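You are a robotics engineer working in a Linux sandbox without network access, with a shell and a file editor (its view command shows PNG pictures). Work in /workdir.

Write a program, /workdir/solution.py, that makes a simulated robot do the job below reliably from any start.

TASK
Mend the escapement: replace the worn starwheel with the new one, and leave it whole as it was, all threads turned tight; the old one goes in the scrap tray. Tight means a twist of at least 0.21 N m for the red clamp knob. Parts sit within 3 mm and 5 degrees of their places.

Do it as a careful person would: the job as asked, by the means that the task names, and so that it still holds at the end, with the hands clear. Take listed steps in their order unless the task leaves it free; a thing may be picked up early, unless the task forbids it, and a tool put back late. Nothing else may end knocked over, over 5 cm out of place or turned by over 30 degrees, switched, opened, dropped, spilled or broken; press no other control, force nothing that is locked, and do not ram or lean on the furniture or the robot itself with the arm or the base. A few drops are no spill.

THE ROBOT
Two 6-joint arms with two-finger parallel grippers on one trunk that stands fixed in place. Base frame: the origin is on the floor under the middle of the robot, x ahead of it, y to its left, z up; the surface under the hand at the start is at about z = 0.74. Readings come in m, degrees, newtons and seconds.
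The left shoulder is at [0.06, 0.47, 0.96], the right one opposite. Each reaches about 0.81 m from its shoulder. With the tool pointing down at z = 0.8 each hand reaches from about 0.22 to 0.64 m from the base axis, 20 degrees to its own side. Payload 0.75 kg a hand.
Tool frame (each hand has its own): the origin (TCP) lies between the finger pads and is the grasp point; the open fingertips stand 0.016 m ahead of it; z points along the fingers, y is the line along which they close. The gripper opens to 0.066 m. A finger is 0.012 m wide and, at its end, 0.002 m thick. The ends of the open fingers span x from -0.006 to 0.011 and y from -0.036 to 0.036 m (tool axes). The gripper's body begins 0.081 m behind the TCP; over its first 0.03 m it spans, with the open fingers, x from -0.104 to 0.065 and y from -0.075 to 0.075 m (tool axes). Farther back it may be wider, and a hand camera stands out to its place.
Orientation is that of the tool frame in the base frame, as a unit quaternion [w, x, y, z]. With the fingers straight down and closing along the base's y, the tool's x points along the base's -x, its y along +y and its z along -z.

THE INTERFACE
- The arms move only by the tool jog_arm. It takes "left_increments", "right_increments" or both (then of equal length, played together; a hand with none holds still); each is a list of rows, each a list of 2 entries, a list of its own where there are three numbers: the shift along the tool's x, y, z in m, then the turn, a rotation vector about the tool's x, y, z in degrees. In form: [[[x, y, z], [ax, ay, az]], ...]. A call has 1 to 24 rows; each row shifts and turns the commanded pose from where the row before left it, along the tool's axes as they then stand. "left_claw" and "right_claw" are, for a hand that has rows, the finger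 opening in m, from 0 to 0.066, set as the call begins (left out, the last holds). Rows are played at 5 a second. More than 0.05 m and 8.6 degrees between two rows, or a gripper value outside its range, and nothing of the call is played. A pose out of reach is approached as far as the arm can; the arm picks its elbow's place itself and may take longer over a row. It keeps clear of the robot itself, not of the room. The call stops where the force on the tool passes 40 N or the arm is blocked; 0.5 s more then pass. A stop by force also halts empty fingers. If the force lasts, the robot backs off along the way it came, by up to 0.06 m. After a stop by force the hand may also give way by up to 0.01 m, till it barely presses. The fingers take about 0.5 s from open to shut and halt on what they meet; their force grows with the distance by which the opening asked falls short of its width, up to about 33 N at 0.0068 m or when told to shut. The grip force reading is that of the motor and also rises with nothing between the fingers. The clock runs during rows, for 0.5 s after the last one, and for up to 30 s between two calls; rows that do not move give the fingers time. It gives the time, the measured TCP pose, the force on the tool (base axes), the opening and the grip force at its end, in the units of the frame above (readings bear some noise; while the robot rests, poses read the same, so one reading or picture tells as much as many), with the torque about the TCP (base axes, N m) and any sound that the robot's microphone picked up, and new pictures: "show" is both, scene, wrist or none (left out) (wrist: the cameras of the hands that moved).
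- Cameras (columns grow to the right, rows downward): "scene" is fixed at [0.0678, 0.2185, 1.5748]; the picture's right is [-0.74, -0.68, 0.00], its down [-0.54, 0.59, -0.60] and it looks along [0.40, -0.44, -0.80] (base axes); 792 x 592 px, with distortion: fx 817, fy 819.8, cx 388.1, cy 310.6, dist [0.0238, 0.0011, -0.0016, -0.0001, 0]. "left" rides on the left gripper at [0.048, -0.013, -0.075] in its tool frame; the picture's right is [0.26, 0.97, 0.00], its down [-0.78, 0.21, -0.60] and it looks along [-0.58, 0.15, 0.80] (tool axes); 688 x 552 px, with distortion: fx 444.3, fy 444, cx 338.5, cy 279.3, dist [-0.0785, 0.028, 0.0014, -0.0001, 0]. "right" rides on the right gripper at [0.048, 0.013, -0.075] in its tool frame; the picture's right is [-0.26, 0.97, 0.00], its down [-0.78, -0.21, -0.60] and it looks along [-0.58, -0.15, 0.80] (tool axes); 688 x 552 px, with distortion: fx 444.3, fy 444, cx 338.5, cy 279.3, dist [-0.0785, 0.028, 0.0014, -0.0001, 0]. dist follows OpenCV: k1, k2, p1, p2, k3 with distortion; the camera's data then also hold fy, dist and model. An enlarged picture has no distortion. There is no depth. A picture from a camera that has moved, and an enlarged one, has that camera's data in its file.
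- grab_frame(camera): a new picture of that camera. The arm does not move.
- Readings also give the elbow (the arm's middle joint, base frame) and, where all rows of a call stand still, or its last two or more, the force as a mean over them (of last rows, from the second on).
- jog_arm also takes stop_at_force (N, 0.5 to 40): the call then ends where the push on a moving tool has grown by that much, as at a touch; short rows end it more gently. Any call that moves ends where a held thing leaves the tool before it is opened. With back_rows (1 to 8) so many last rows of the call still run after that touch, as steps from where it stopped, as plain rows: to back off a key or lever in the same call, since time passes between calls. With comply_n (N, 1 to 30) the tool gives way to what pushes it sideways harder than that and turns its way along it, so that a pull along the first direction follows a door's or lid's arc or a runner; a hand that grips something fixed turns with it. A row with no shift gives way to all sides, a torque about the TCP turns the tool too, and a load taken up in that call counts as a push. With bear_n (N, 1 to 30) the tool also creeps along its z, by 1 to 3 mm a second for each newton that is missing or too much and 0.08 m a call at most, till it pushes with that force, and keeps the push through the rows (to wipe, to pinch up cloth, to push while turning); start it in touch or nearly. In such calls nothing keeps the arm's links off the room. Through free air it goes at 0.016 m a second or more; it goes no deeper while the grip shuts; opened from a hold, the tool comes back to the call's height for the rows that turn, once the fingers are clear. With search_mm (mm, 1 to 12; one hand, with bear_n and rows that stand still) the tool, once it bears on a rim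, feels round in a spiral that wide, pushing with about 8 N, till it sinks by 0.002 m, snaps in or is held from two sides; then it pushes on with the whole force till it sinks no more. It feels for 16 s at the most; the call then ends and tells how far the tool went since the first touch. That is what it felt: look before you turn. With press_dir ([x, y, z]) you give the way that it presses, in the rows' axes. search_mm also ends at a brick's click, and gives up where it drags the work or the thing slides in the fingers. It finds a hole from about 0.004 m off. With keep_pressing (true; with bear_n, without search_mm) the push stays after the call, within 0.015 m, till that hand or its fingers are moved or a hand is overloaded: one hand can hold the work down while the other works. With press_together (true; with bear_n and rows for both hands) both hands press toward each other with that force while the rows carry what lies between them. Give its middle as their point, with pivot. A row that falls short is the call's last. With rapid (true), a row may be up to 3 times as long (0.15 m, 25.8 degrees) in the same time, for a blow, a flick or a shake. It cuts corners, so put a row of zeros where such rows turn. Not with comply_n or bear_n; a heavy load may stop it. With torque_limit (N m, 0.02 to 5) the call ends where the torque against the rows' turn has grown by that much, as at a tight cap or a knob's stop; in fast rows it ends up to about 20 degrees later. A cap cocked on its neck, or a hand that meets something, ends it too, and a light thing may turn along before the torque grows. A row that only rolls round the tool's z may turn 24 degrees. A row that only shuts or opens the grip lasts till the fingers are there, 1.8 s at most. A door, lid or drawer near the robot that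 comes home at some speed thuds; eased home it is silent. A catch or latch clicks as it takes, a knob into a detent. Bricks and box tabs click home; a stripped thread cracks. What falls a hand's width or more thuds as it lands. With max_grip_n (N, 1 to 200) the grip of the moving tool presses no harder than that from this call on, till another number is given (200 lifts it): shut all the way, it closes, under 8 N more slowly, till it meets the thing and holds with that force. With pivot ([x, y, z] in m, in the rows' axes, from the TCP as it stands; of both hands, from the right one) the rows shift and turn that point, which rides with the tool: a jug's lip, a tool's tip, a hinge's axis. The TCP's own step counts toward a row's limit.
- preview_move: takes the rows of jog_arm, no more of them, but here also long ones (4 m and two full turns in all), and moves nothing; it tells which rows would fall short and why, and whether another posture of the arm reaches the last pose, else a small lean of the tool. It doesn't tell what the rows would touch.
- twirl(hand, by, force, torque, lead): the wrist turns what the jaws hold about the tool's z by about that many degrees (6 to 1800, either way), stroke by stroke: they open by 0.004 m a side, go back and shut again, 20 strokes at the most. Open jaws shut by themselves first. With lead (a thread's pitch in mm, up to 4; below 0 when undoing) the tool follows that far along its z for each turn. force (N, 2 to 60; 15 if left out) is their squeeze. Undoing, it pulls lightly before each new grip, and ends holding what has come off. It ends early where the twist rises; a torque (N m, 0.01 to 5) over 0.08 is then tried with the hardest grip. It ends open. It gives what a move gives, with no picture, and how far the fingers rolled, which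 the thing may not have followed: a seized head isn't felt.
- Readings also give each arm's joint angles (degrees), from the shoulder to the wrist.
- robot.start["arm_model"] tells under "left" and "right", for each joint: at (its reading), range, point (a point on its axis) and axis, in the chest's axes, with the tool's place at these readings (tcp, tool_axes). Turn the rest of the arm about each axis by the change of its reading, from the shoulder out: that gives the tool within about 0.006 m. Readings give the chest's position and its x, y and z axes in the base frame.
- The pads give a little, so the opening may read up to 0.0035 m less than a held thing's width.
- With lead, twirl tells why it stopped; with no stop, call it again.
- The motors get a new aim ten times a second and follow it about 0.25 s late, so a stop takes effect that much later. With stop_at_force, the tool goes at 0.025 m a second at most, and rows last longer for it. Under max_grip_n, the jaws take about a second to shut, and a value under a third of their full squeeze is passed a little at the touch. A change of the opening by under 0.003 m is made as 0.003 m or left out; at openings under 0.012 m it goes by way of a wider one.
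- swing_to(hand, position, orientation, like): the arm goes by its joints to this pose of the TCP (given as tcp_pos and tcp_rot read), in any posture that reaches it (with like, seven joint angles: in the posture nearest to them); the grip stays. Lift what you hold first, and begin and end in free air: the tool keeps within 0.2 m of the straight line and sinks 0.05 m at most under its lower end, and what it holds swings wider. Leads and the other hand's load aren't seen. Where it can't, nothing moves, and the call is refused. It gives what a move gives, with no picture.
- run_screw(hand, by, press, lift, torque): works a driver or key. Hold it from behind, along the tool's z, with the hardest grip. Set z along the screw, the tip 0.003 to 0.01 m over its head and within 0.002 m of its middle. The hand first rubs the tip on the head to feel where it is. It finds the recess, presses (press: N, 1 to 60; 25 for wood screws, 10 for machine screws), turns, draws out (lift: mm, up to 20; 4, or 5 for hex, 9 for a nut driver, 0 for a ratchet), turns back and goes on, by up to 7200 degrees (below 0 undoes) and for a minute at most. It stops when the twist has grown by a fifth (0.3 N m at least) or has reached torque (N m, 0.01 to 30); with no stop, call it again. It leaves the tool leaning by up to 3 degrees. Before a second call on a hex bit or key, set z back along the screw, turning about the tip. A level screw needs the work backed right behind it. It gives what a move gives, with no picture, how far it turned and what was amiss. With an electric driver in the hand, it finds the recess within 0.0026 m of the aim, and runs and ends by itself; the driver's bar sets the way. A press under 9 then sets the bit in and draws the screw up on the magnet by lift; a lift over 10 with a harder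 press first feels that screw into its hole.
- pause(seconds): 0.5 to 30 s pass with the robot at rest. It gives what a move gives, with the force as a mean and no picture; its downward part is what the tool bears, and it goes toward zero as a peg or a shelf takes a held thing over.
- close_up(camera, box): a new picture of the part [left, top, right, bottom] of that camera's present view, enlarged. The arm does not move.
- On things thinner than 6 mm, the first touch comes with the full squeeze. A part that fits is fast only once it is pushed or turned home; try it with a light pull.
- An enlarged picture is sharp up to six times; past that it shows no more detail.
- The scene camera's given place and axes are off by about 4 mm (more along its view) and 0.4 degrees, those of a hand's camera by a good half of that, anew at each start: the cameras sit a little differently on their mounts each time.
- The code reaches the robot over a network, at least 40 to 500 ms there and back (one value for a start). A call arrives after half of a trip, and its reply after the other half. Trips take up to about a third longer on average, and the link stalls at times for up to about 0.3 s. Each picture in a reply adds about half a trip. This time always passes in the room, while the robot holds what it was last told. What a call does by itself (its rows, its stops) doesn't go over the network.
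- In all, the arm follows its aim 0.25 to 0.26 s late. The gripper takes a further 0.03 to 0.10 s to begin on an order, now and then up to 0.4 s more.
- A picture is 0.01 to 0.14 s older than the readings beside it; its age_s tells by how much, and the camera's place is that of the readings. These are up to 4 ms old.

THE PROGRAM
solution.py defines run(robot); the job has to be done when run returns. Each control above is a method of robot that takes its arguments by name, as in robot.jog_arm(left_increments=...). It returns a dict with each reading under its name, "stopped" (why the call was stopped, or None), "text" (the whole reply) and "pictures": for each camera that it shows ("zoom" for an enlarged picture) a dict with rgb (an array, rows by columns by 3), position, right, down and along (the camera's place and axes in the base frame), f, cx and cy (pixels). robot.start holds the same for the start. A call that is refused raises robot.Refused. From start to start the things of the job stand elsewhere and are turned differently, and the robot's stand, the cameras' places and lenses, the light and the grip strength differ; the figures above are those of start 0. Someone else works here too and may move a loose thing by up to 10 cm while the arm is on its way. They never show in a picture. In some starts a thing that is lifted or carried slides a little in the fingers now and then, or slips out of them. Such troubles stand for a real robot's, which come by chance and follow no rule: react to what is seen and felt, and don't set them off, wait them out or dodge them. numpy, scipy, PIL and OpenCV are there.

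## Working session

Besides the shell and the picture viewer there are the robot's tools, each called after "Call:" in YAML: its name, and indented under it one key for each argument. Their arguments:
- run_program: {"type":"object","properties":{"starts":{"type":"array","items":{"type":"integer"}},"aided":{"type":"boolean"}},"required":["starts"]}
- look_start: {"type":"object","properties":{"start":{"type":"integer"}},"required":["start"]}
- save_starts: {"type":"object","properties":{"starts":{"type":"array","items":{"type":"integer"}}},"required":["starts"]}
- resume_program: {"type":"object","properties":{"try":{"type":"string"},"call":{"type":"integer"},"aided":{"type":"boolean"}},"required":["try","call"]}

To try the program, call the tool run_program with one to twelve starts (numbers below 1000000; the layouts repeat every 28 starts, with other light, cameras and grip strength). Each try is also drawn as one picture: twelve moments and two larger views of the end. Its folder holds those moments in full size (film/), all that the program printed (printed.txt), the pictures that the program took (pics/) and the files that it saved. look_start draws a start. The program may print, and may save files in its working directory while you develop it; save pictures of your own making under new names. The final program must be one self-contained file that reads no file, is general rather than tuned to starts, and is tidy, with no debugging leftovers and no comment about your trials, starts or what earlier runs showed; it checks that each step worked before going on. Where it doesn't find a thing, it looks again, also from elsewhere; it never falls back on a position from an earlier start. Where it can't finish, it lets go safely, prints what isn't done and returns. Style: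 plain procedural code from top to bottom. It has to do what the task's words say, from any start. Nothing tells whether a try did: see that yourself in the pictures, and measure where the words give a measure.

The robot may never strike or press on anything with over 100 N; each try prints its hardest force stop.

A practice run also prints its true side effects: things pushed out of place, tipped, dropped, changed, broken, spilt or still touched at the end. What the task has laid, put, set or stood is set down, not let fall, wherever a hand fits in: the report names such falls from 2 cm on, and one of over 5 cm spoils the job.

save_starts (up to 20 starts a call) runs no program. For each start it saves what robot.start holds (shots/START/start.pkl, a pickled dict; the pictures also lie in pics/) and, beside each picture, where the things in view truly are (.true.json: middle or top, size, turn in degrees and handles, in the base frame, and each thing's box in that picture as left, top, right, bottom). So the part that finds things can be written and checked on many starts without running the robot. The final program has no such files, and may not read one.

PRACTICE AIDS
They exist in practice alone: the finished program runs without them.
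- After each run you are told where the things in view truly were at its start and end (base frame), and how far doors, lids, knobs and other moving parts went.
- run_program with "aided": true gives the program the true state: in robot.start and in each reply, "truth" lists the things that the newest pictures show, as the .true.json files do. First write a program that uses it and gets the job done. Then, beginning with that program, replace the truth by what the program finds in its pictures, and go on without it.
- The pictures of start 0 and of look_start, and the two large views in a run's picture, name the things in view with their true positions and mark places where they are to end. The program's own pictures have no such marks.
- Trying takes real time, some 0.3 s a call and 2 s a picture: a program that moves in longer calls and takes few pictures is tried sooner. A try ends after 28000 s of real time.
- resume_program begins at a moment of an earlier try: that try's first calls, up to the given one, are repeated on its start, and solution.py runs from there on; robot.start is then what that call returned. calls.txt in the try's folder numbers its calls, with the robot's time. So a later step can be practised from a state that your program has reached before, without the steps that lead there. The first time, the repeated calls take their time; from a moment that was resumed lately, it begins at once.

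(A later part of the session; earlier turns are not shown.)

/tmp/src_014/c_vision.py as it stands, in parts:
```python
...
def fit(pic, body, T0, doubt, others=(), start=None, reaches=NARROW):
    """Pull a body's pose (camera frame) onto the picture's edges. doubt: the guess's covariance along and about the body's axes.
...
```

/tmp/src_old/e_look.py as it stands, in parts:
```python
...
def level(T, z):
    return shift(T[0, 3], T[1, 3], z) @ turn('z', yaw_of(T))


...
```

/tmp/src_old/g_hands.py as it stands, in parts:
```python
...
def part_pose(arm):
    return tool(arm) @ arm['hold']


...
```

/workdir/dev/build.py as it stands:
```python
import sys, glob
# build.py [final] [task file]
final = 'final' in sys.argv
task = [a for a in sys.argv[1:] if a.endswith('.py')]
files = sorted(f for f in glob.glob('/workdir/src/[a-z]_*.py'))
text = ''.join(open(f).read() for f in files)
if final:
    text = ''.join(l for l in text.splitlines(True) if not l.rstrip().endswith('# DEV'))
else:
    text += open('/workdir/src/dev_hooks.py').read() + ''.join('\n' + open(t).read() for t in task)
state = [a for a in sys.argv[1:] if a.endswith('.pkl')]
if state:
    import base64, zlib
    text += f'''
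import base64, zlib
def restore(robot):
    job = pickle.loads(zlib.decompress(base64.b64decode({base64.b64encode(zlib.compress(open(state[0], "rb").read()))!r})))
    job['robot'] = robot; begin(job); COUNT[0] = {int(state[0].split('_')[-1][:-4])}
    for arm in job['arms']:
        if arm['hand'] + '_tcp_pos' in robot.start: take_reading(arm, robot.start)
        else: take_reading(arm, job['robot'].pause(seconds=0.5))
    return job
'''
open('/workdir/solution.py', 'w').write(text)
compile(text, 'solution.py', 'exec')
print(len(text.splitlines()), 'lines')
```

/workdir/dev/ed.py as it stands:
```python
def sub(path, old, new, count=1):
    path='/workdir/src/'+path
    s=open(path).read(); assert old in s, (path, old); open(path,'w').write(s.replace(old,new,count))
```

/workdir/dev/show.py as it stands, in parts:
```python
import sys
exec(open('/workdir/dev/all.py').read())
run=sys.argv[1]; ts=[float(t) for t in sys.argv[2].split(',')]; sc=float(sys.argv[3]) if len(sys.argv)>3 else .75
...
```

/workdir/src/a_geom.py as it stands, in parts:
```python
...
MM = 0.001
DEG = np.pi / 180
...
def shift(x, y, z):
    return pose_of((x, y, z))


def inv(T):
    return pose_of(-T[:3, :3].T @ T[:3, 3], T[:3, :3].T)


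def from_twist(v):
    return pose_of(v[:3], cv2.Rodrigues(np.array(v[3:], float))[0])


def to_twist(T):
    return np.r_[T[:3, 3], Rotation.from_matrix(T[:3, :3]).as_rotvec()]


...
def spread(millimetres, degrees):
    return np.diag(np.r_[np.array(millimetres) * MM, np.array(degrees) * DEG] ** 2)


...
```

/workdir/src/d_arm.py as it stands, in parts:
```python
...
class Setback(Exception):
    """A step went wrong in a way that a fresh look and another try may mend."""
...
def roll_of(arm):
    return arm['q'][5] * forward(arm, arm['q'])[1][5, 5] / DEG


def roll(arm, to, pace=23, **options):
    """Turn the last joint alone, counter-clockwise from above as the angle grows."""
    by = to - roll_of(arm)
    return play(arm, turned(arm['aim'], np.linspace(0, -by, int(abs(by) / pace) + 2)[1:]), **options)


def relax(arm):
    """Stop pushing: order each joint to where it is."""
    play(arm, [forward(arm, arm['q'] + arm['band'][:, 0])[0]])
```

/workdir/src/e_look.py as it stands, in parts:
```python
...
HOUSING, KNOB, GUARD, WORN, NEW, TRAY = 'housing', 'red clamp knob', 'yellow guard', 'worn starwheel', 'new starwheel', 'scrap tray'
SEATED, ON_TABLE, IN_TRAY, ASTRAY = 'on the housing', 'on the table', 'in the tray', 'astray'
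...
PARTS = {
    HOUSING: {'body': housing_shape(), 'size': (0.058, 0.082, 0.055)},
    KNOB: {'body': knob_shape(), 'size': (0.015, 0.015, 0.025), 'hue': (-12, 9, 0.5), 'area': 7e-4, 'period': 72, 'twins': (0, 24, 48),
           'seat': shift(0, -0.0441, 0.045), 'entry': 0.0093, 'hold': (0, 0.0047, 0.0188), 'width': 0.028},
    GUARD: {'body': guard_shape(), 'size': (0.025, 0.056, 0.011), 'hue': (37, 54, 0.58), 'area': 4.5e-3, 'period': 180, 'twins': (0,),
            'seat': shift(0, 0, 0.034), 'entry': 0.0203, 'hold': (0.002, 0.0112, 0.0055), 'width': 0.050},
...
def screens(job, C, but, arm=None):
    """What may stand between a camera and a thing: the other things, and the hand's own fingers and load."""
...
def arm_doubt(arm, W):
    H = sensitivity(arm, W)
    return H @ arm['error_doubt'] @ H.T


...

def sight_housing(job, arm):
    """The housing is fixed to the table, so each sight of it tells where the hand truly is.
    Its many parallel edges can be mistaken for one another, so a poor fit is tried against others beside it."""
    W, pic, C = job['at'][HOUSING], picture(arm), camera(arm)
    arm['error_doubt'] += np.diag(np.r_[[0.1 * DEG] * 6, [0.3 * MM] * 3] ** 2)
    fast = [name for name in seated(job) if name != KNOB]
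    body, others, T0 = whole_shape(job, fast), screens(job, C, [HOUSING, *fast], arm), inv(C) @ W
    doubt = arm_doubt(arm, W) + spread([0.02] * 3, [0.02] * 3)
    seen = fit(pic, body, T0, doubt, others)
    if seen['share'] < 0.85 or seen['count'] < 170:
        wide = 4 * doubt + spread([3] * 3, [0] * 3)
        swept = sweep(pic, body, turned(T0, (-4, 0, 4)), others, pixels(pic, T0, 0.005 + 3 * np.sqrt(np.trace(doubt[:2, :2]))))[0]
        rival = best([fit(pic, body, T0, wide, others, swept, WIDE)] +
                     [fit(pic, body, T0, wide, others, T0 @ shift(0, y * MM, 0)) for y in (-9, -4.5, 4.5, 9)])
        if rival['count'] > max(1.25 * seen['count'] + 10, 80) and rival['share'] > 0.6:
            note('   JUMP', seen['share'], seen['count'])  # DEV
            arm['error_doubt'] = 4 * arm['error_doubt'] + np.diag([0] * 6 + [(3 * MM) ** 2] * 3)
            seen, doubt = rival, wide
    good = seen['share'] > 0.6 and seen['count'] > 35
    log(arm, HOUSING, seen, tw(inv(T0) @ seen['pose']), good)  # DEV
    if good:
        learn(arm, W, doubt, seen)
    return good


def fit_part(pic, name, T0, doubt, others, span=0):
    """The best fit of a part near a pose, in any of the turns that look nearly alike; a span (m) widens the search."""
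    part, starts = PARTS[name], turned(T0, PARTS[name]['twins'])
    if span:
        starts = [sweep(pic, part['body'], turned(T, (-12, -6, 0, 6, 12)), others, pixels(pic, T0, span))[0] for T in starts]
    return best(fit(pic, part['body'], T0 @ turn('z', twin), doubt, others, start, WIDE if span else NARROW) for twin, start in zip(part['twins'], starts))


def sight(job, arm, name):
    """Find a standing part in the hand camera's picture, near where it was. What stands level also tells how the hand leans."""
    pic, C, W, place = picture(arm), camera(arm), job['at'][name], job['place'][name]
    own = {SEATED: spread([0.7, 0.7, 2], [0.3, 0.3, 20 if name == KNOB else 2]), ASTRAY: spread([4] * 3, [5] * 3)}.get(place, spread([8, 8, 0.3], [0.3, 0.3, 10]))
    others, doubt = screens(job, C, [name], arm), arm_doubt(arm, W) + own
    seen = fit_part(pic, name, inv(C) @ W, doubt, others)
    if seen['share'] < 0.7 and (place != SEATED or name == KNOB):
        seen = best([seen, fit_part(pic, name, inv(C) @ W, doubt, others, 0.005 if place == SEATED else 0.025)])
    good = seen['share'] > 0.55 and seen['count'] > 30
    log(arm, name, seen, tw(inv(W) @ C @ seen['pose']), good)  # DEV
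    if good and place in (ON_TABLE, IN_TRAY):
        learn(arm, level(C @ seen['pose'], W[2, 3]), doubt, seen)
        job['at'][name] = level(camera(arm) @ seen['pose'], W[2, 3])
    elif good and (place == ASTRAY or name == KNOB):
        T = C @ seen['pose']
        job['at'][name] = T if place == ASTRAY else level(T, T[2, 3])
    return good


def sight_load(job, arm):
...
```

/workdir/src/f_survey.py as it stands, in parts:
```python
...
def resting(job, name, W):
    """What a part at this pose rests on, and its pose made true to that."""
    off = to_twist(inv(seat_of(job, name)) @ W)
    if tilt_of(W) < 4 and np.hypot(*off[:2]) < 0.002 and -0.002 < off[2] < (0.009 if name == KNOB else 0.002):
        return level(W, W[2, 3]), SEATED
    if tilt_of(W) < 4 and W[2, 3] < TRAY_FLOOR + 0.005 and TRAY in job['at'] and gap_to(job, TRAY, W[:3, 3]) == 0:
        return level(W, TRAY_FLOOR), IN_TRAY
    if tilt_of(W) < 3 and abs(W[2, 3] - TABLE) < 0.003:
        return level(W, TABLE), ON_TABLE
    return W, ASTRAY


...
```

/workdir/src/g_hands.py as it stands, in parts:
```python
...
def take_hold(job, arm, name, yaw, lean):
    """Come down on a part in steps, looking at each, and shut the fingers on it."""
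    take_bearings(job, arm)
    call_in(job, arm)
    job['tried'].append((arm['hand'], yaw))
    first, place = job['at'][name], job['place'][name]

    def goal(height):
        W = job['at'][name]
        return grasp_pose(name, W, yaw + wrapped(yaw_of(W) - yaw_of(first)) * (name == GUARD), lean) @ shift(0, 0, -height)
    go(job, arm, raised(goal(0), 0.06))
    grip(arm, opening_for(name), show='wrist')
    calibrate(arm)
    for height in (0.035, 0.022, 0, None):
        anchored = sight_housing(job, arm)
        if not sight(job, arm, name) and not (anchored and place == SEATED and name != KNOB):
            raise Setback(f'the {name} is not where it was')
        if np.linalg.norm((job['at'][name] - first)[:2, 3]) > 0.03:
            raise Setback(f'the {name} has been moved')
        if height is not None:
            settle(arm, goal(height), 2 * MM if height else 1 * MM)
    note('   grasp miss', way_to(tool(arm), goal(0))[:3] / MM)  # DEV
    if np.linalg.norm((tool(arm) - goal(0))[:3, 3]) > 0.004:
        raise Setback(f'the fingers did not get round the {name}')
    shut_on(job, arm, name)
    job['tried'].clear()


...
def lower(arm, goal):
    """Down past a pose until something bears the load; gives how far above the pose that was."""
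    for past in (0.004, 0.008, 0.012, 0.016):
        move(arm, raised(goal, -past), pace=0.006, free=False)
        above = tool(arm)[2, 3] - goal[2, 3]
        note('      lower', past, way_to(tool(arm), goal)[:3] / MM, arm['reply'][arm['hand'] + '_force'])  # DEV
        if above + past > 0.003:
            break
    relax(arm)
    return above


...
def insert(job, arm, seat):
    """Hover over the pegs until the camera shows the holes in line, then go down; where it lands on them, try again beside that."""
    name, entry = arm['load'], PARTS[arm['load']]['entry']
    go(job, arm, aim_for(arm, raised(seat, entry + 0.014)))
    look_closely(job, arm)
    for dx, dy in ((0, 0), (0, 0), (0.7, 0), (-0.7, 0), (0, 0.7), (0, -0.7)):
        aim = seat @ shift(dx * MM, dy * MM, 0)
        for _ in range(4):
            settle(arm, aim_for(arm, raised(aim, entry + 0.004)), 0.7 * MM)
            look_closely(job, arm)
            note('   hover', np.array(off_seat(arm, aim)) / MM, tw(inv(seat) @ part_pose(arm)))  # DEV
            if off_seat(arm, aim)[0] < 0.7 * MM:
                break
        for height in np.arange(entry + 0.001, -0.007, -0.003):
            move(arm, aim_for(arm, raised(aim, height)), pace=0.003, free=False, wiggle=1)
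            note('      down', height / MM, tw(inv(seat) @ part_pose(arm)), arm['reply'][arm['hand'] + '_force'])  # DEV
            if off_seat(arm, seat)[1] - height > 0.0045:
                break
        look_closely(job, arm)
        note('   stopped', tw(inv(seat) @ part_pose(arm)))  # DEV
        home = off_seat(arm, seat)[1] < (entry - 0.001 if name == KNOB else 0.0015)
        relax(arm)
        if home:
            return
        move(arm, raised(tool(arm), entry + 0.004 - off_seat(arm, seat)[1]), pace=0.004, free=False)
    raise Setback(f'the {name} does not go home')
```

```bash
cd /workdir; cp -r src /tmp/src_021; cat > /tmp/e1.py <<'E'
import sys; sys.path.insert(0,'/workdir/dev')
from ed import sub
sub('g_hands.py', '''then go down; where it lands on them, try again beside that."""
    name, entry = arm['load'], PARTS[arm['load']]['entry']
''', '''then go down; where it lands on them, aim off against its drift."""
    name, entry, drift = arm['load'], PARTS[arm['load']]['entry'], np.zeros(2)
''')
sub('g_hands.py', '''    for dx, dy in ((0, 0), (0, 0), (0.7, 0), (-0.7, 0), (0, 0.7), (0, -0.7)):
        aim = seat @ shift(dx * MM, dy * MM, 0)
''', '''    for beside in np.array([(0, 0), (0, 0), (0, 0), (0.7, 0), (-0.7, 0), (0, 0.7), (0, -0.7)]) * MM:
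        aim = seat @ shift(*beside - drift, 0)
''')
sub('g_hands.py', '''        relax(arm)
        if home:
''', '''        drift = (drift + 0.7 * ((inv(seat) @ part_pose(arm))[:2, 3] - beside)).clip(-1.5 * MM, 1.5 * MM)
        relax(arm)
        if home:
''')
sub('d_arm.py', '''    by = to - roll_of(arm)
''', '''    by = to - roll_of(arm)
    arm['error_doubt'][5, 5] += (0.002 * by * DEG) ** 2
''')
sub('e_look.py', '''def sight_housing(job, arm):
''', '''def sight_housing(job, arm, but=None):
''')
sub('e_look.py', '''if name != KNOB]
    body, others, T0''', '''if name not in (KNOB, but)]
    body, others, T0''')
sub('e_look.py', '''    own = {SEATED: spread([0.7, 0.7, 2], [0.3, 0.3, 20 if name == KNOB else 2]), ASTRAY: spread([4] * 3, [5] * 3)}.get(place, spread([8, 8, 0.3], [0.3, 0.3, 10]))
''', '''    play_on_seat = spread([0.7, 0.7, 2], [0.3, 0.3, 20]) if name == KNOB else spread([0.5, 0.5, 0.2], [0.2, 0.2, 1.5])
    own = {SEATED: play_on_seat, ASTRAY: spread([4] * 3, [5] * 3)}.get(place, spread([8, 8, 0.3], [0.3, 0.3, 10]))
''')
sub('e_look.py', '''        job['at'][name] = T if place == ASTRAY else level(T, T[2, 3])
''', '''        job['at'][name] = T if place == ASTRAY else level(T, T[2, 3])
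    elif good:
        job['at'][name] = level(W @ from_twist(own @ np.linalg.solve(doubt, to_twist(inv(W) @ C @ seen['pose']))), W[2, 3])
''')
sub('g_hands.py', '''    sight_housing(job, arm)
    if not sight(job, arm, name):
        raise Setback(f'the {name} is not seen {place}')''', '''    sight_housing(job, arm, but=name)
    if not sight(job, arm, name):
        raise Setback(f'the {name} is not seen {place}')''')
E
python /tmp/e1.py; grep -n "twins" src/*.py | cut -c1-200; grep -n "see.*\(worn\|new\) starwheel" runs/021_start22/notes.txt | grep -v held | cut -c1-150 | head -40
```

```text
src/e_look.py:8:WHEEL = {'size': (0.028, 0.028, 0.030), 'area': 2e-3, 'period': 90, 'twins': (0, 45),
src/e_look.py:12:    KNOB: {'body': knob_shape(), 'size': (0.015, 0.015, 0.025), 'hue': (-12, 9, 0.5), 'area': 7e-4, 'period': 72, 'twins': (0, 24, 48),
src/e_look.py:14:    GUARD: {'body': guard_shape(), 'size': (0.025, 0.056, 0.011), 'hue': (37, 54, 0.58), 'area': 4.5e-3, 'period': 180, 'twins': (0,),
src/e_look.py:18:    TRAY: {'body': tray_shape(), 'size': (0.060, 0.050, 0.028), 'hue': (11, 24, 0.55), 'area': 1.2e-2, 'period': 180, 'twins': (0,)}}
src/e_look.py:107:    part, starts = PARTS[name], turned(T0, PARTS[name]['twins'])
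src/e_look.py:110:    return best(fit(pic, part['body'], T0 @ turn('z', twin), doubt, others, start, WIDE if span else NARROW) for twin, start in zip(part['twins'], starts))
src/f_survey.py:142:                poses = turned(inv(C) @ W, np.arange(0, part['period'] / len(part['twins']), 6))
123:   see 242.8 worn starwheel [ 0.07  0.03  0.03 -0.02 -0.03 -0.02] 0.75 67 
127:   see 248.8 worn starwheel [ 0.07  0.04 -0.   -0.04 -0.02  0.1 ] 0.82 71 
130:   see 252.0 worn starwheel [ 0.19  0.11 -0.16 -0.06  0.   -0.13] 0.79 62 
134:   see 257.5 worn starwheel [ 0.04  0.05 -0.01 -0.06 -0.03 -0.19] 0.86 71 
149:   see 282.3 worn starwheel [-0.28  0.04 -1.96 -0.25  0.14  0.06] 0.83 163 
164:   see 304.9 new starwheel [ 3.34  9.51  0.47  0.09  0.19 -0.29] 0.83 141 
167:   see 309.2 new starwheel [-0.44  0.41  0.56  0.09  0.15  0.13] 0.77 149 
170:   see 313.1 new starwheel [-0.07  0.33  0.34  0.08  0.12 -0.01] 0.8 140 
175:   see 321.1 new starwheel [-0.32  0.48  0.47  0.1   0.09  0.12] 0.87 132 
211:   see 373.8 new starwheel [ 0.11  0.07 -0.35 -0.01 -0.02 -0.03] 0.8 67 
381:   see 677.2 new starwheel [-0.31  0.18  0.34 -0.03 -0.03 -0.02] 0.89 76 
```

```bash
cd /workdir; cat > /tmp/e2.py <<'E'
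import sys; sys.path.insert(0,'/workdir/dev')
from ed import sub
sub('e_look.py', '''    play_on_seat = spread([0.7, 0.7, 2], [0.3, 0.3, 20]) if name == KNOB else spread([0.5, 0.5, 0.2], [0.2, 0.2, 1.5])
    own = {SEATED: play_on_seat, ASTRAY: spread([4] * 3, [5] * 3)}.get(place, spread([8, 8, 0.3], [0.3, 0.3, 10]))
    others, doubt = screens(job, C, [name], arm), arm_doubt(arm, W) + own
    seen = fit_part(pic, name, inv(C) @ W, doubt, others)
    if seen['share'] < 0.7 and (place != SEATED or name == KNOB):
''', '''    pegged = place == SEATED and name != KNOB
    own = {SEATED: spread([0.5, 0.5, 0.3], [0.2, 0.2, 1.5]) if pegged else spread([0.7, 0.7, 2], [0.3, 0.3, 20]),
           ASTRAY: spread([4] * 3, [5] * 3)}.get(place, spread([8, 8, 0.3], [0.3, 0.3, 10]))
    others, doubt = screens(job, C, [name], arm), arm_doubt(arm, W) + own
    seen = fit(pic, PARTS[name]['body'], inv(C) @ W, doubt, others) if pegged else fit_part(pic, name, inv(C) @ W, doubt, others)
    if seen['share'] < 0.7 and not pegged:
''')
sub('e_look.py', '''    elif good and (place == ASTRAY or name == KNOB):
        T = C @ seen['pose']
        job['at'][name] = T if place == ASTRAY else level(T, T[2, 3])
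    elif good:
        job['at'][name] = level(W @ from_twist(own @ np.linalg.solve(doubt, to_twist(inv(W) @ C @ seen['pose']))), W[2, 3])
''', '''    elif good and pegged:
        job['at'][name] = level(W @ from_twist(own @ np.linalg.solve(doubt, to_twist(inv(W) @ C @ seen['pose']))), W[2, 3])
    elif good:
        T = C @ seen['pose']
        job['at'][name] = T if place == ASTRAY else level(T, T[2, 3])
''')
sub('f_survey.py', '''        return level(W, W[2, 3]), SEATED
''', '''        return level(W, W[2, 3] - off[2] * (name != KNOB)), SEATED
''')
E
python /tmp/e2.py; python dev/build.py
```

```text
1435 lines
```

Call:
run_program:
  starts: [28,29,30,31,32,33,34,35,36,37,38,39]
  aided: true

```text
start 28: the program ran to its end; ended at 648 s after 329 calls; force stops 0; side effects: none; picture: runs/022_start28/film.png
truly, at the start (base frame, m): new starwheel middle [0.46, 0.106, 0.755], turned -98.0 degrees; yellow guard middle [0.44, -0.03, 0.779], turned -90.0 degrees; red clamp knob middle [0.44, -0.074, 0.797], turned -90.0 degrees; worn starwheel middle [0.44, -0.03, 0.781], turned -90.0 degrees; scrap top [0.462, -0.225, 0.744], turned -118.0 degrees; scrap tray middle [0.462, -0.225, 0.754], turned -118.0 degrees; leaflet middle [0.744, -0.121, 0.873], turned -76.0 degrees; blue gripper unit middle [0.529, -0.515, 0.765], turned 98.0 degrees
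truly, at the end (base frame, m): new starwheel middle [0.44, -0.03, 0.781], turned -90.0 degrees; yellow guard middle [0.441, -0.03, 0.779], turned -90.0 degrees; red clamp knob middle [0.44, -0.074, 0.797], turned -49.0 degrees; worn starwheel middle [0.464, -0.224, 0.759], turned -103.0 degrees; scrap top [0.462, -0.225, 0.744], turned -118.0 degrees; scrap tray middle [0.462, -0.225, 0.754], turned -118.0 degrees; blue gripper unit middle [0.529, -0.515, 0.765], turned 98.0 degrees
The red clamp knob was turned tight with 0.42 N m.
The escapement is mended.

start 29: the program ran to its end; ended at 569 s after 324 calls; force stops 0; side effects: none; picture: runs/022_start29/film.png
truly, at the start (base frame, m): new starwheel middle [0.228, 0.185, 0.755], turned 125.0 degrees; yellow guard middle [0.39, 0.02, 0.779], turned -90.0 degrees; red clamp knob middle [0.39, -0.024, 0.797], turned -90.0 degrees; worn starwheel middle [0.39, 0.02, 0.781], turned -90.0 degrees; scrap top [0.462, -0.189, 0.744], turned -111.0 degrees; scrap tray middle [0.462, -0.189, 0.754], turned -111.0 degrees; leaflet middle [0.683, -0.144, 0.873], turned -91.0 degrees
truly, at the end (base frame, m): new starwheel middle [0.39, 0.02, 0.781], turned 90.0 degrees; yellow guard middle [0.39, 0.019, 0.779], turned -90.0 degrees; red clamp knob middle [0.39, -0.024, 0.797], turned -43.0 degrees; worn starwheel middle [0.47, -0.189, 0.759], turned -117.0 degrees; scrap top [0.462, -0.189, 0.744], turned -111.0 degrees; blue gripper unit middle [0.479, -0.465, 0.765], turned 98.0 degrees; scrap tray middle [0.462, -0.189, 0.754], turned -111.0 degrees; blue gripper unit middle [0.481, -0.566, 0.765], turned -82.0 degrees; black star knob middle [0.57, -0.465, 0.75], turned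 -90.0 degrees; red clamp bar middle [0.57, -0.56, 0.746], turned -95.0 degrees
Trying again: the worn starwheel is not seen in the tray.
The red clamp knob was turned tight with 0.38 N m.
The escapement is mended.

start 30: the program ran to its end; ended at 627 s after 347 calls; force stops 0; side effects: none; picture: runs/022_start30/film.png
truly, at the start (base frame, m): new starwheel middle [0.47, 0.09, 0.755], turned -20.0 degrees; yellow guard middle [0.44, -0.08, 0.779], turned -90.0 degrees; red clamp knob middle [0.44, -0.124, 0.797], turned -90.0 degrees; worn starwheel middle [0.44, -0.08, 0.781], turned -90.0 degrees; scrap top [0.496, -0.322, 0.744], turned -129.0 degrees; scrap tray middle [0.496, -0.322, 0.754], turned -129.0 degrees
truly, at the end (base frame, m): new starwheel middle [0.44, -0.08, 0.781], turned 90.0 degrees; yellow guard middle [0.44, -0.08, 0.779], turned -90.0 degrees; red clamp knob middle [0.44, -0.124, 0.797], turned -46.0 degrees; worn starwheel middle [0.497, -0.321, 0.759], turned -113.0 degrees; scrap top [0.496, -0.322, 0.744], turned -129.0 degrees; scrap tray middle [0.496, -0.322, 0.754], turned -129.0 degrees; blue gripper unit middle [0.529, -0.565, 0.765], turned 98.0 degrees
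The red clamp knob was turned tight with 0.38 N m.
The escapement is mended.

start 31: the program ran to its end; ended at 563 s after 321 calls; force stops 0; side effects: none; picture: runs/022_start31/film.png
truly, at the start (base frame, m): new starwheel middle [0.234, 0.065, 0.755], turned -160.0 degrees; yellow guard middle [0.39, -0.03, 0.779], turned -90.0 degrees; red clamp knob middle [0.39, -0.074, 0.797], turned -90.0 degrees; worn starwheel middle [0.39, -0.03, 0.781], turned -90.0 degrees; scrap top [0.374, -0.21, 0.744], turned -108.0 degrees; scrap tray middle [0.374, -0.21, 0.754], turned -108.0 degrees; blue gripper unit middle [0.479, -0.515, 0.765], turned 98.0 degrees; leaflet middle [0.753, -0.124, 0.873], turned -98.0 degrees; black star knob middle [0.57, -0.515, 0.75], turned -90.0 degrees
truly, at the end (base frame, m): new starwheel middle [0.39, -0.03, 0.781], turned -90.0 degrees; yellow guard middle [0.391, -0.03, 0.779], turned -90.0 degrees; red clamp knob middle [0.39, -0.074, 0.797], turned -61.0 degrees; worn starwheel middle [0.375, -0.207, 0.759], turned -107.0 degrees; scrap top [0.374, -0.21, 0.744], turned -108.0 degrees; scrap tray middle [0.374, -0.21, 0.754], turned -108.0 degrees; blue gripper unit middle [0.479, -0.515, 0.765], turned 98.0 degrees; blue gripper unit middle [0.481, -0.616, 0.765], turned -82.0 degrees; black star knob middle [0.57, -0.515, 0.75], turned -90.0 degrees
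The red clamp knob was turned tight with 0.41 N m.
The escapement is mended.

start 32: the program ran to its end; ended at 638 s after 355 calls; force stops 1, the hardest at 40 N; side effects: none; picture: runs/022_start32/film.png
truly, at the start (base frame, m): new starwheel middle [0.408, 0.091, 0.755], turned -76.0 degrees; yellow guard middle [0.39, -0.08, 0.779], turned -90.0 degrees; red clamp knob middle [0.39, -0.124, 0.797], turned -90.0 degrees; worn starwheel middle [0.39, -0.08, 0.781], turned -90.0 degrees; scrap top [0.381, -0.271, 0.744], turned -62.0 degrees; scrap tray middle [0.381, -0.271, 0.754], turned -62.0 degrees; blue gripper unit middle [0.479, -0.565, 0.765], turned 98.0 degrees; leaflet middle [0.694, -0.14, 0.873], turned -92.0 degrees; black star knob middle [0.57, -0.565, 0.75], turned -90.0 degrees
truly, at the end (base frame, m): new starwheel middle [0.408, 0.091, 0.755], turned -76.0 degrees; yellow guard middle [0.39, -0.08, 0.78], turned -90.0 degrees; red clamp knob middle [0.284, -0.082, 0.752], turned -18.0 degrees; worn starwheel middle [0.39, -0.08, 0.781], turned -90.0 degrees; scrap top [0.381, -0.271, 0.744], turned -62.0 degrees; scrap tray middle [0.381, -0.271, 0.754], turned -62.0 degrees; blue gripper unit middle [0.479, -0.565, 0.765], turned 98.0 degrees
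Trying again: the fingers did not get round the yellow guard.
Trying again: the fingers did not get round the yellow guard.
Trying again: the fingers did not get round the yellow guard.
Trying again: the fingers did not get round the yellow guard.
Trying again: the fingers did not get round the yellow guard.
Trying again: the fingers did not get round the yellow guard.
Trying again: the fingers did not get round the yellow guard.
Trying again: the fingers did not get round the yellow guard.
Trying again: the fingers did not get round the yellow guard.
Trying again: the fingers did not get round the yellow guard.
Trying again: the fingers did not get round the yellow guard.
Trying again: the fingers did not get round the yellow guard.
Stopped: the yellow guard could not be put on the table.
Not done: the worn starwheel is not in the tray.
Not done: the new starwheel is not on the housing.
Not done: the red clamp knob is not tight on the housing.

start 33: the program ran to its end; ended at 711 s after 332 calls; force stops 0; side effects: none; picture: runs/022_start33/film.png
truly, at the start (base frame, m): new starwheel middle [0.385, 0.174, 0.755], turned 128.0 degrees; yellow guard middle [0.44, 0.02, 0.779], turned -90.0 degrees; red clamp knob middle [0.44, -0.024, 0.797], turned -90.0 degrees; worn starwheel middle [0.44, 0.02, 0.781], turned -90.0 degrees; scrap top [0.497, -0.174, 0.744], turned -82.0 degrees; scrap tray middle [0.497, -0.174, 0.754], turned -82.0 degrees
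truly, at the end (base frame, m): new starwheel middle [0.44, 0.02, 0.781], turned 90.0 degrees; yellow guard middle [0.44, 0.02, 0.779], turned -90.0 degrees; red clamp knob middle [0.44, -0.024, 0.797], turned 173.0 degrees; worn starwheel middle [0.495, -0.173, 0.759], turned -113.0 degrees; scrap top [0.497, -0.173, 0.744], turned -82.0 degrees; blue gripper unit middle [0.529, -0.465, 0.765], turned 98.0 degrees; scrap tray middle [0.497, -0.173, 0.754], turned -82.0 degrees; black star knob middle [0.62, -0.465, 0.75], turned -90.0 degrees
The red clamp knob was turned tight with 0.43 N m.
The escapement is mended.

start 34: the program ran to its end; ended at 745 s after 399 calls; force stops 0; side effects: none; picture: runs/022_start34/film.png
truly, at the start (base frame, m): new starwheel middle [0.279, 0.078, 0.755], turned -25.0 degrees; yellow guard middle [0.44, 0.02, 0.779], turned -90.0 degrees; red clamp knob middle [0.44, -0.024, 0.797], turned -90.0 degrees; worn starwheel middle [0.44, 0.02, 0.781], turned -90.0 degrees; scrap top [0.516, -0.191, 0.744], turned -79.0 degrees; scrap tray middle [0.516, -0.191, 0.754], turned -79.0 degrees; leaflet middle [0.734, -0.14, 0.873], turned -100.0 degrees
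truly, at the end (base frame, m): new starwheel middle [0.44, 0.02, 0.781], turned 0.0 degrees; yellow guard middle [0.44, 0.019, 0.779], turned -90.0 degrees; red clamp knob middle [0.44, -0.024, 0.797], turned 153.0 degrees; worn starwheel middle [0.522, -0.188, 0.759], turned -109.0 degrees; scrap top [0.516, -0.191, 0.744], turned -79.0 degrees; blue gripper unit middle [0.529, -0.465, 0.765], turned 98.0 degrees; scrap tray middle [0.516, -0.191, 0.754], turned -79.0 degrees; blue gripper unit middle [0.531, -0.566, 0.765], turned -82.0 degrees
Trying again: the red clamp knob is not where it was.
The red clamp knob was turned tight with 0.39 N m.
The escapement is mended.

start 35: the program ran to its end; ended at 740 s after 338 calls; force stops 0; side effects: none; picture: runs/022_start35/film.png
truly, at the start (base frame, m): new starwheel middle [0.277, 0.152, 0.755], turned -173.0 degrees; yellow guard middle [0.39, 0.02, 0.779], turned -90.0 degrees; red clamp knob middle [0.39, -0.024, 0.797], turned -90.0 degrees; worn starwheel middle [0.39, 0.02, 0.781], turned -90.0 degrees; scrap top [0.417, -0.195, 0.744], turned 155.0 degrees; leaflet middle [0.629, -0.016, 0.873], turned -95.0 degrees; scrap tray middle [0.417, -0.195, 0.754], turned 155.0 degrees
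truly, at the end (base frame, m): new starwheel middle [0.39, 0.02, 0.781], turned -180.0 degrees; yellow guard middle [0.39, 0.019, 0.779], turned -90.0 degrees; red clamp knob middle [0.39, -0.024, 0.797], turned -34.0 degrees; worn starwheel middle [0.416, -0.194, 0.759], turned -114.0 degrees; scrap top [0.417, -0.195, 0.744], turned 155.0 degrees; scrap tray middle [0.417, -0.195, 0.754], turned 155.0 degrees; blue gripper unit middle [0.479, -0.465, 0.765], turned 98.0 degrees; blue gripper unit middle [0.481, -0.566, 0.765], turned -82.0 degrees; black star knob middle [0.57, -0.465, 0.75], turned -90.0 degrees
The red clamp knob was turned tight with 0.44 N m.
The escapement is mended.

start 36: the program ran to its end; ended at 718 s after 399 calls; force stops 0; side effects: none; picture: runs/022_start36/film.png
truly, at the start (base frame, m): new starwheel middle [0.457, 0.286, 0.755], turned 156.0 degrees; yellow guard middle [0.49, 0.12, 0.779], turned -90.0 degrees; red clamp knob middle [0.49, 0.076, 0.797], turned -90.0 degrees; worn starwheel middle [0.49, 0.12, 0.781], turned -90.0 degrees; scrap top [0.556, -0.119, 0.744], turned -83.0 degrees; scrap tray middle [0.556, -0.119, 0.754], turned -83.0 degrees; blue gripper unit middle [0.579, -0.365, 0.765], turned 98.0 degrees
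truly, at the end (base frame, m): new starwheel middle [0.49, 0.12, 0.781], turned 180.0 degrees; yellow guard middle [0.49, 0.12, 0.779], turned -90.0 degrees; red clamp knob middle [0.49, 0.076, 0.797], turned -165.0 degrees; worn starwheel middle [0.558, -0.118, 0.759], turned -128.0 degrees; scrap top [0.556, -0.119, 0.744], turned -83.0 degrees; blue gripper unit middle [0.581, -0.465, 0.765], turned -82.0 degrees
Trying again: the fingers did not get round the red clamp knob.
The red clamp knob was turned tight with 0.42 N m.
The escapement is mended.

start 37: the program ran to its end; ended at 612 s after 343 calls; force stops 0; side effects: none; picture: runs/022_start37/film.png
truly, at the start (base frame, m): new starwheel middle [0.405, 0.264, 0.755], turned -126.0 degrees; yellow guard middle [0.39, 0.12, 0.779], turned -90.0 degrees; red clamp knob middle [0.39, 0.076, 0.797], turned -90.0 degrees; worn starwheel middle [0.39, 0.12, 0.781], turned -90.0 degrees; scrap top [0.511, -0.072, 0.744], turned -91.0 degrees; scrap tray middle [0.511, -0.072, 0.754], turned -91.0 degrees; leaflet middle [0.692, -0.011, 0.873], turned -86.0 degrees
truly, at the end (base frame, m): new starwheel middle [0.39, 0.12, 0.781], turned -180.0 degrees; yellow guard middle [0.39, 0.12, 0.779], turned -90.0 degrees; red clamp knob middle [0.39, 0.076, 0.797], turned -31.0 degrees; worn starwheel middle [0.511, -0.069, 0.759], turned -122.0 degrees; scrap top [0.511, -0.072, 0.744], turned -91.0 degrees; blue gripper unit middle [0.479, -0.365, 0.765], turned 98.0 degrees; blue gripper unit middle [0.481, -0.465, 0.765], turned -82.0 degrees; black star knob middle [0.57, -0.365, 0.75], turned -90.0 degrees; red clamp bar middle [0.57, -0.46, 0.746], turned -95.0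 degrees
The red clamp knob was turned tight with 0.39 N m.
The escapement is mended.

start 38: the program ran to its end; ended at 618 s after 309 calls; force stops 0; side effects: none; picture: runs/022_start38/film.png
truly, at the start (base frame, m): new starwheel middle [0.397, 0.203, 0.755], turned 132.0 degrees; yellow guard middle [0.39, 0.02, 0.779], turned -90.0 degrees; red clamp knob middle [0.39, -0.024, 0.797], turned -90.0 degrees; worn starwheel middle [0.39, 0.02, 0.781], turned -90.0 degrees; scrap top [0.435, -0.208, 0.744], turned -63.0 degrees; scrap tray middle [0.435, -0.208, 0.754], turned -63.0 degrees
truly, at the end (base frame, m): new starwheel middle [0.39, 0.02, 0.781], turned 91.0 degrees; yellow guard middle [0.39, 0.019, 0.779], turned -90.0 degrees; red clamp knob middle [0.39, -0.024, 0.797], turned -61.0 degrees; worn starwheel middle [0.438, -0.204, 0.759], turned -122.0 degrees; scrap top [0.435, -0.208, 0.744], turned -63.0 degrees; scrap tray middle [0.435, -0.208, 0.754], turned -63.0 degrees; blue gripper unit middle [0.479, -0.465, 0.765], turned 98.0 degrees; blue gripper unit middle [0.481, -0.566, 0.765], turned -82.0 degrees; black star knob middle [0.57, -0.465, 0.75], turned -90.0 degrees
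The red clamp knob was turned tight with 0.38 N m.
The escapement is mended.

start 39: the program ran to its end; ended at 576 s after 322 calls; force stops 0; side effects: none; picture: runs/022_start39/film.png
truly, at the start (base frame, m): new starwheel middle [0.454, 0.121, 0.755], turned -143.0 degrees; yellow guard middle [0.44, -0.03, 0.779], turned -90.0 degrees; red clamp knob middle [0.44, -0.074, 0.797], turned -90.0 degrees; worn starwheel middle [0.44, -0.03, 0.781], turned -90.0 degrees; scrap top [0.433, -0.22, 0.744], turned -120.0 degrees; scrap tray middle [0.433, -0.22, 0.754], turned -120.0 degrees
truly, at the end (base frame, m): new starwheel middle [0.44, -0.03, 0.781], turned -180.0 degrees; yellow guard middle [0.44, -0.03, 0.779], turned -90.0 degrees; red clamp knob middle [0.44, -0.074, 0.797], turned -45.0 degrees; worn starwheel middle [0.433, -0.216, 0.759], turned -106.0 degrees; scrap top [0.433, -0.22, 0.744], turned -120.0 degrees; scrap tray middle [0.433, -0.22, 0.754], turned -120.0 degrees; blue gripper unit middle [0.529, -0.515, 0.765], turned 98.0 degrees
The red clamp knob was turned tight with 0.39 N m.
The escapement is mended.
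```

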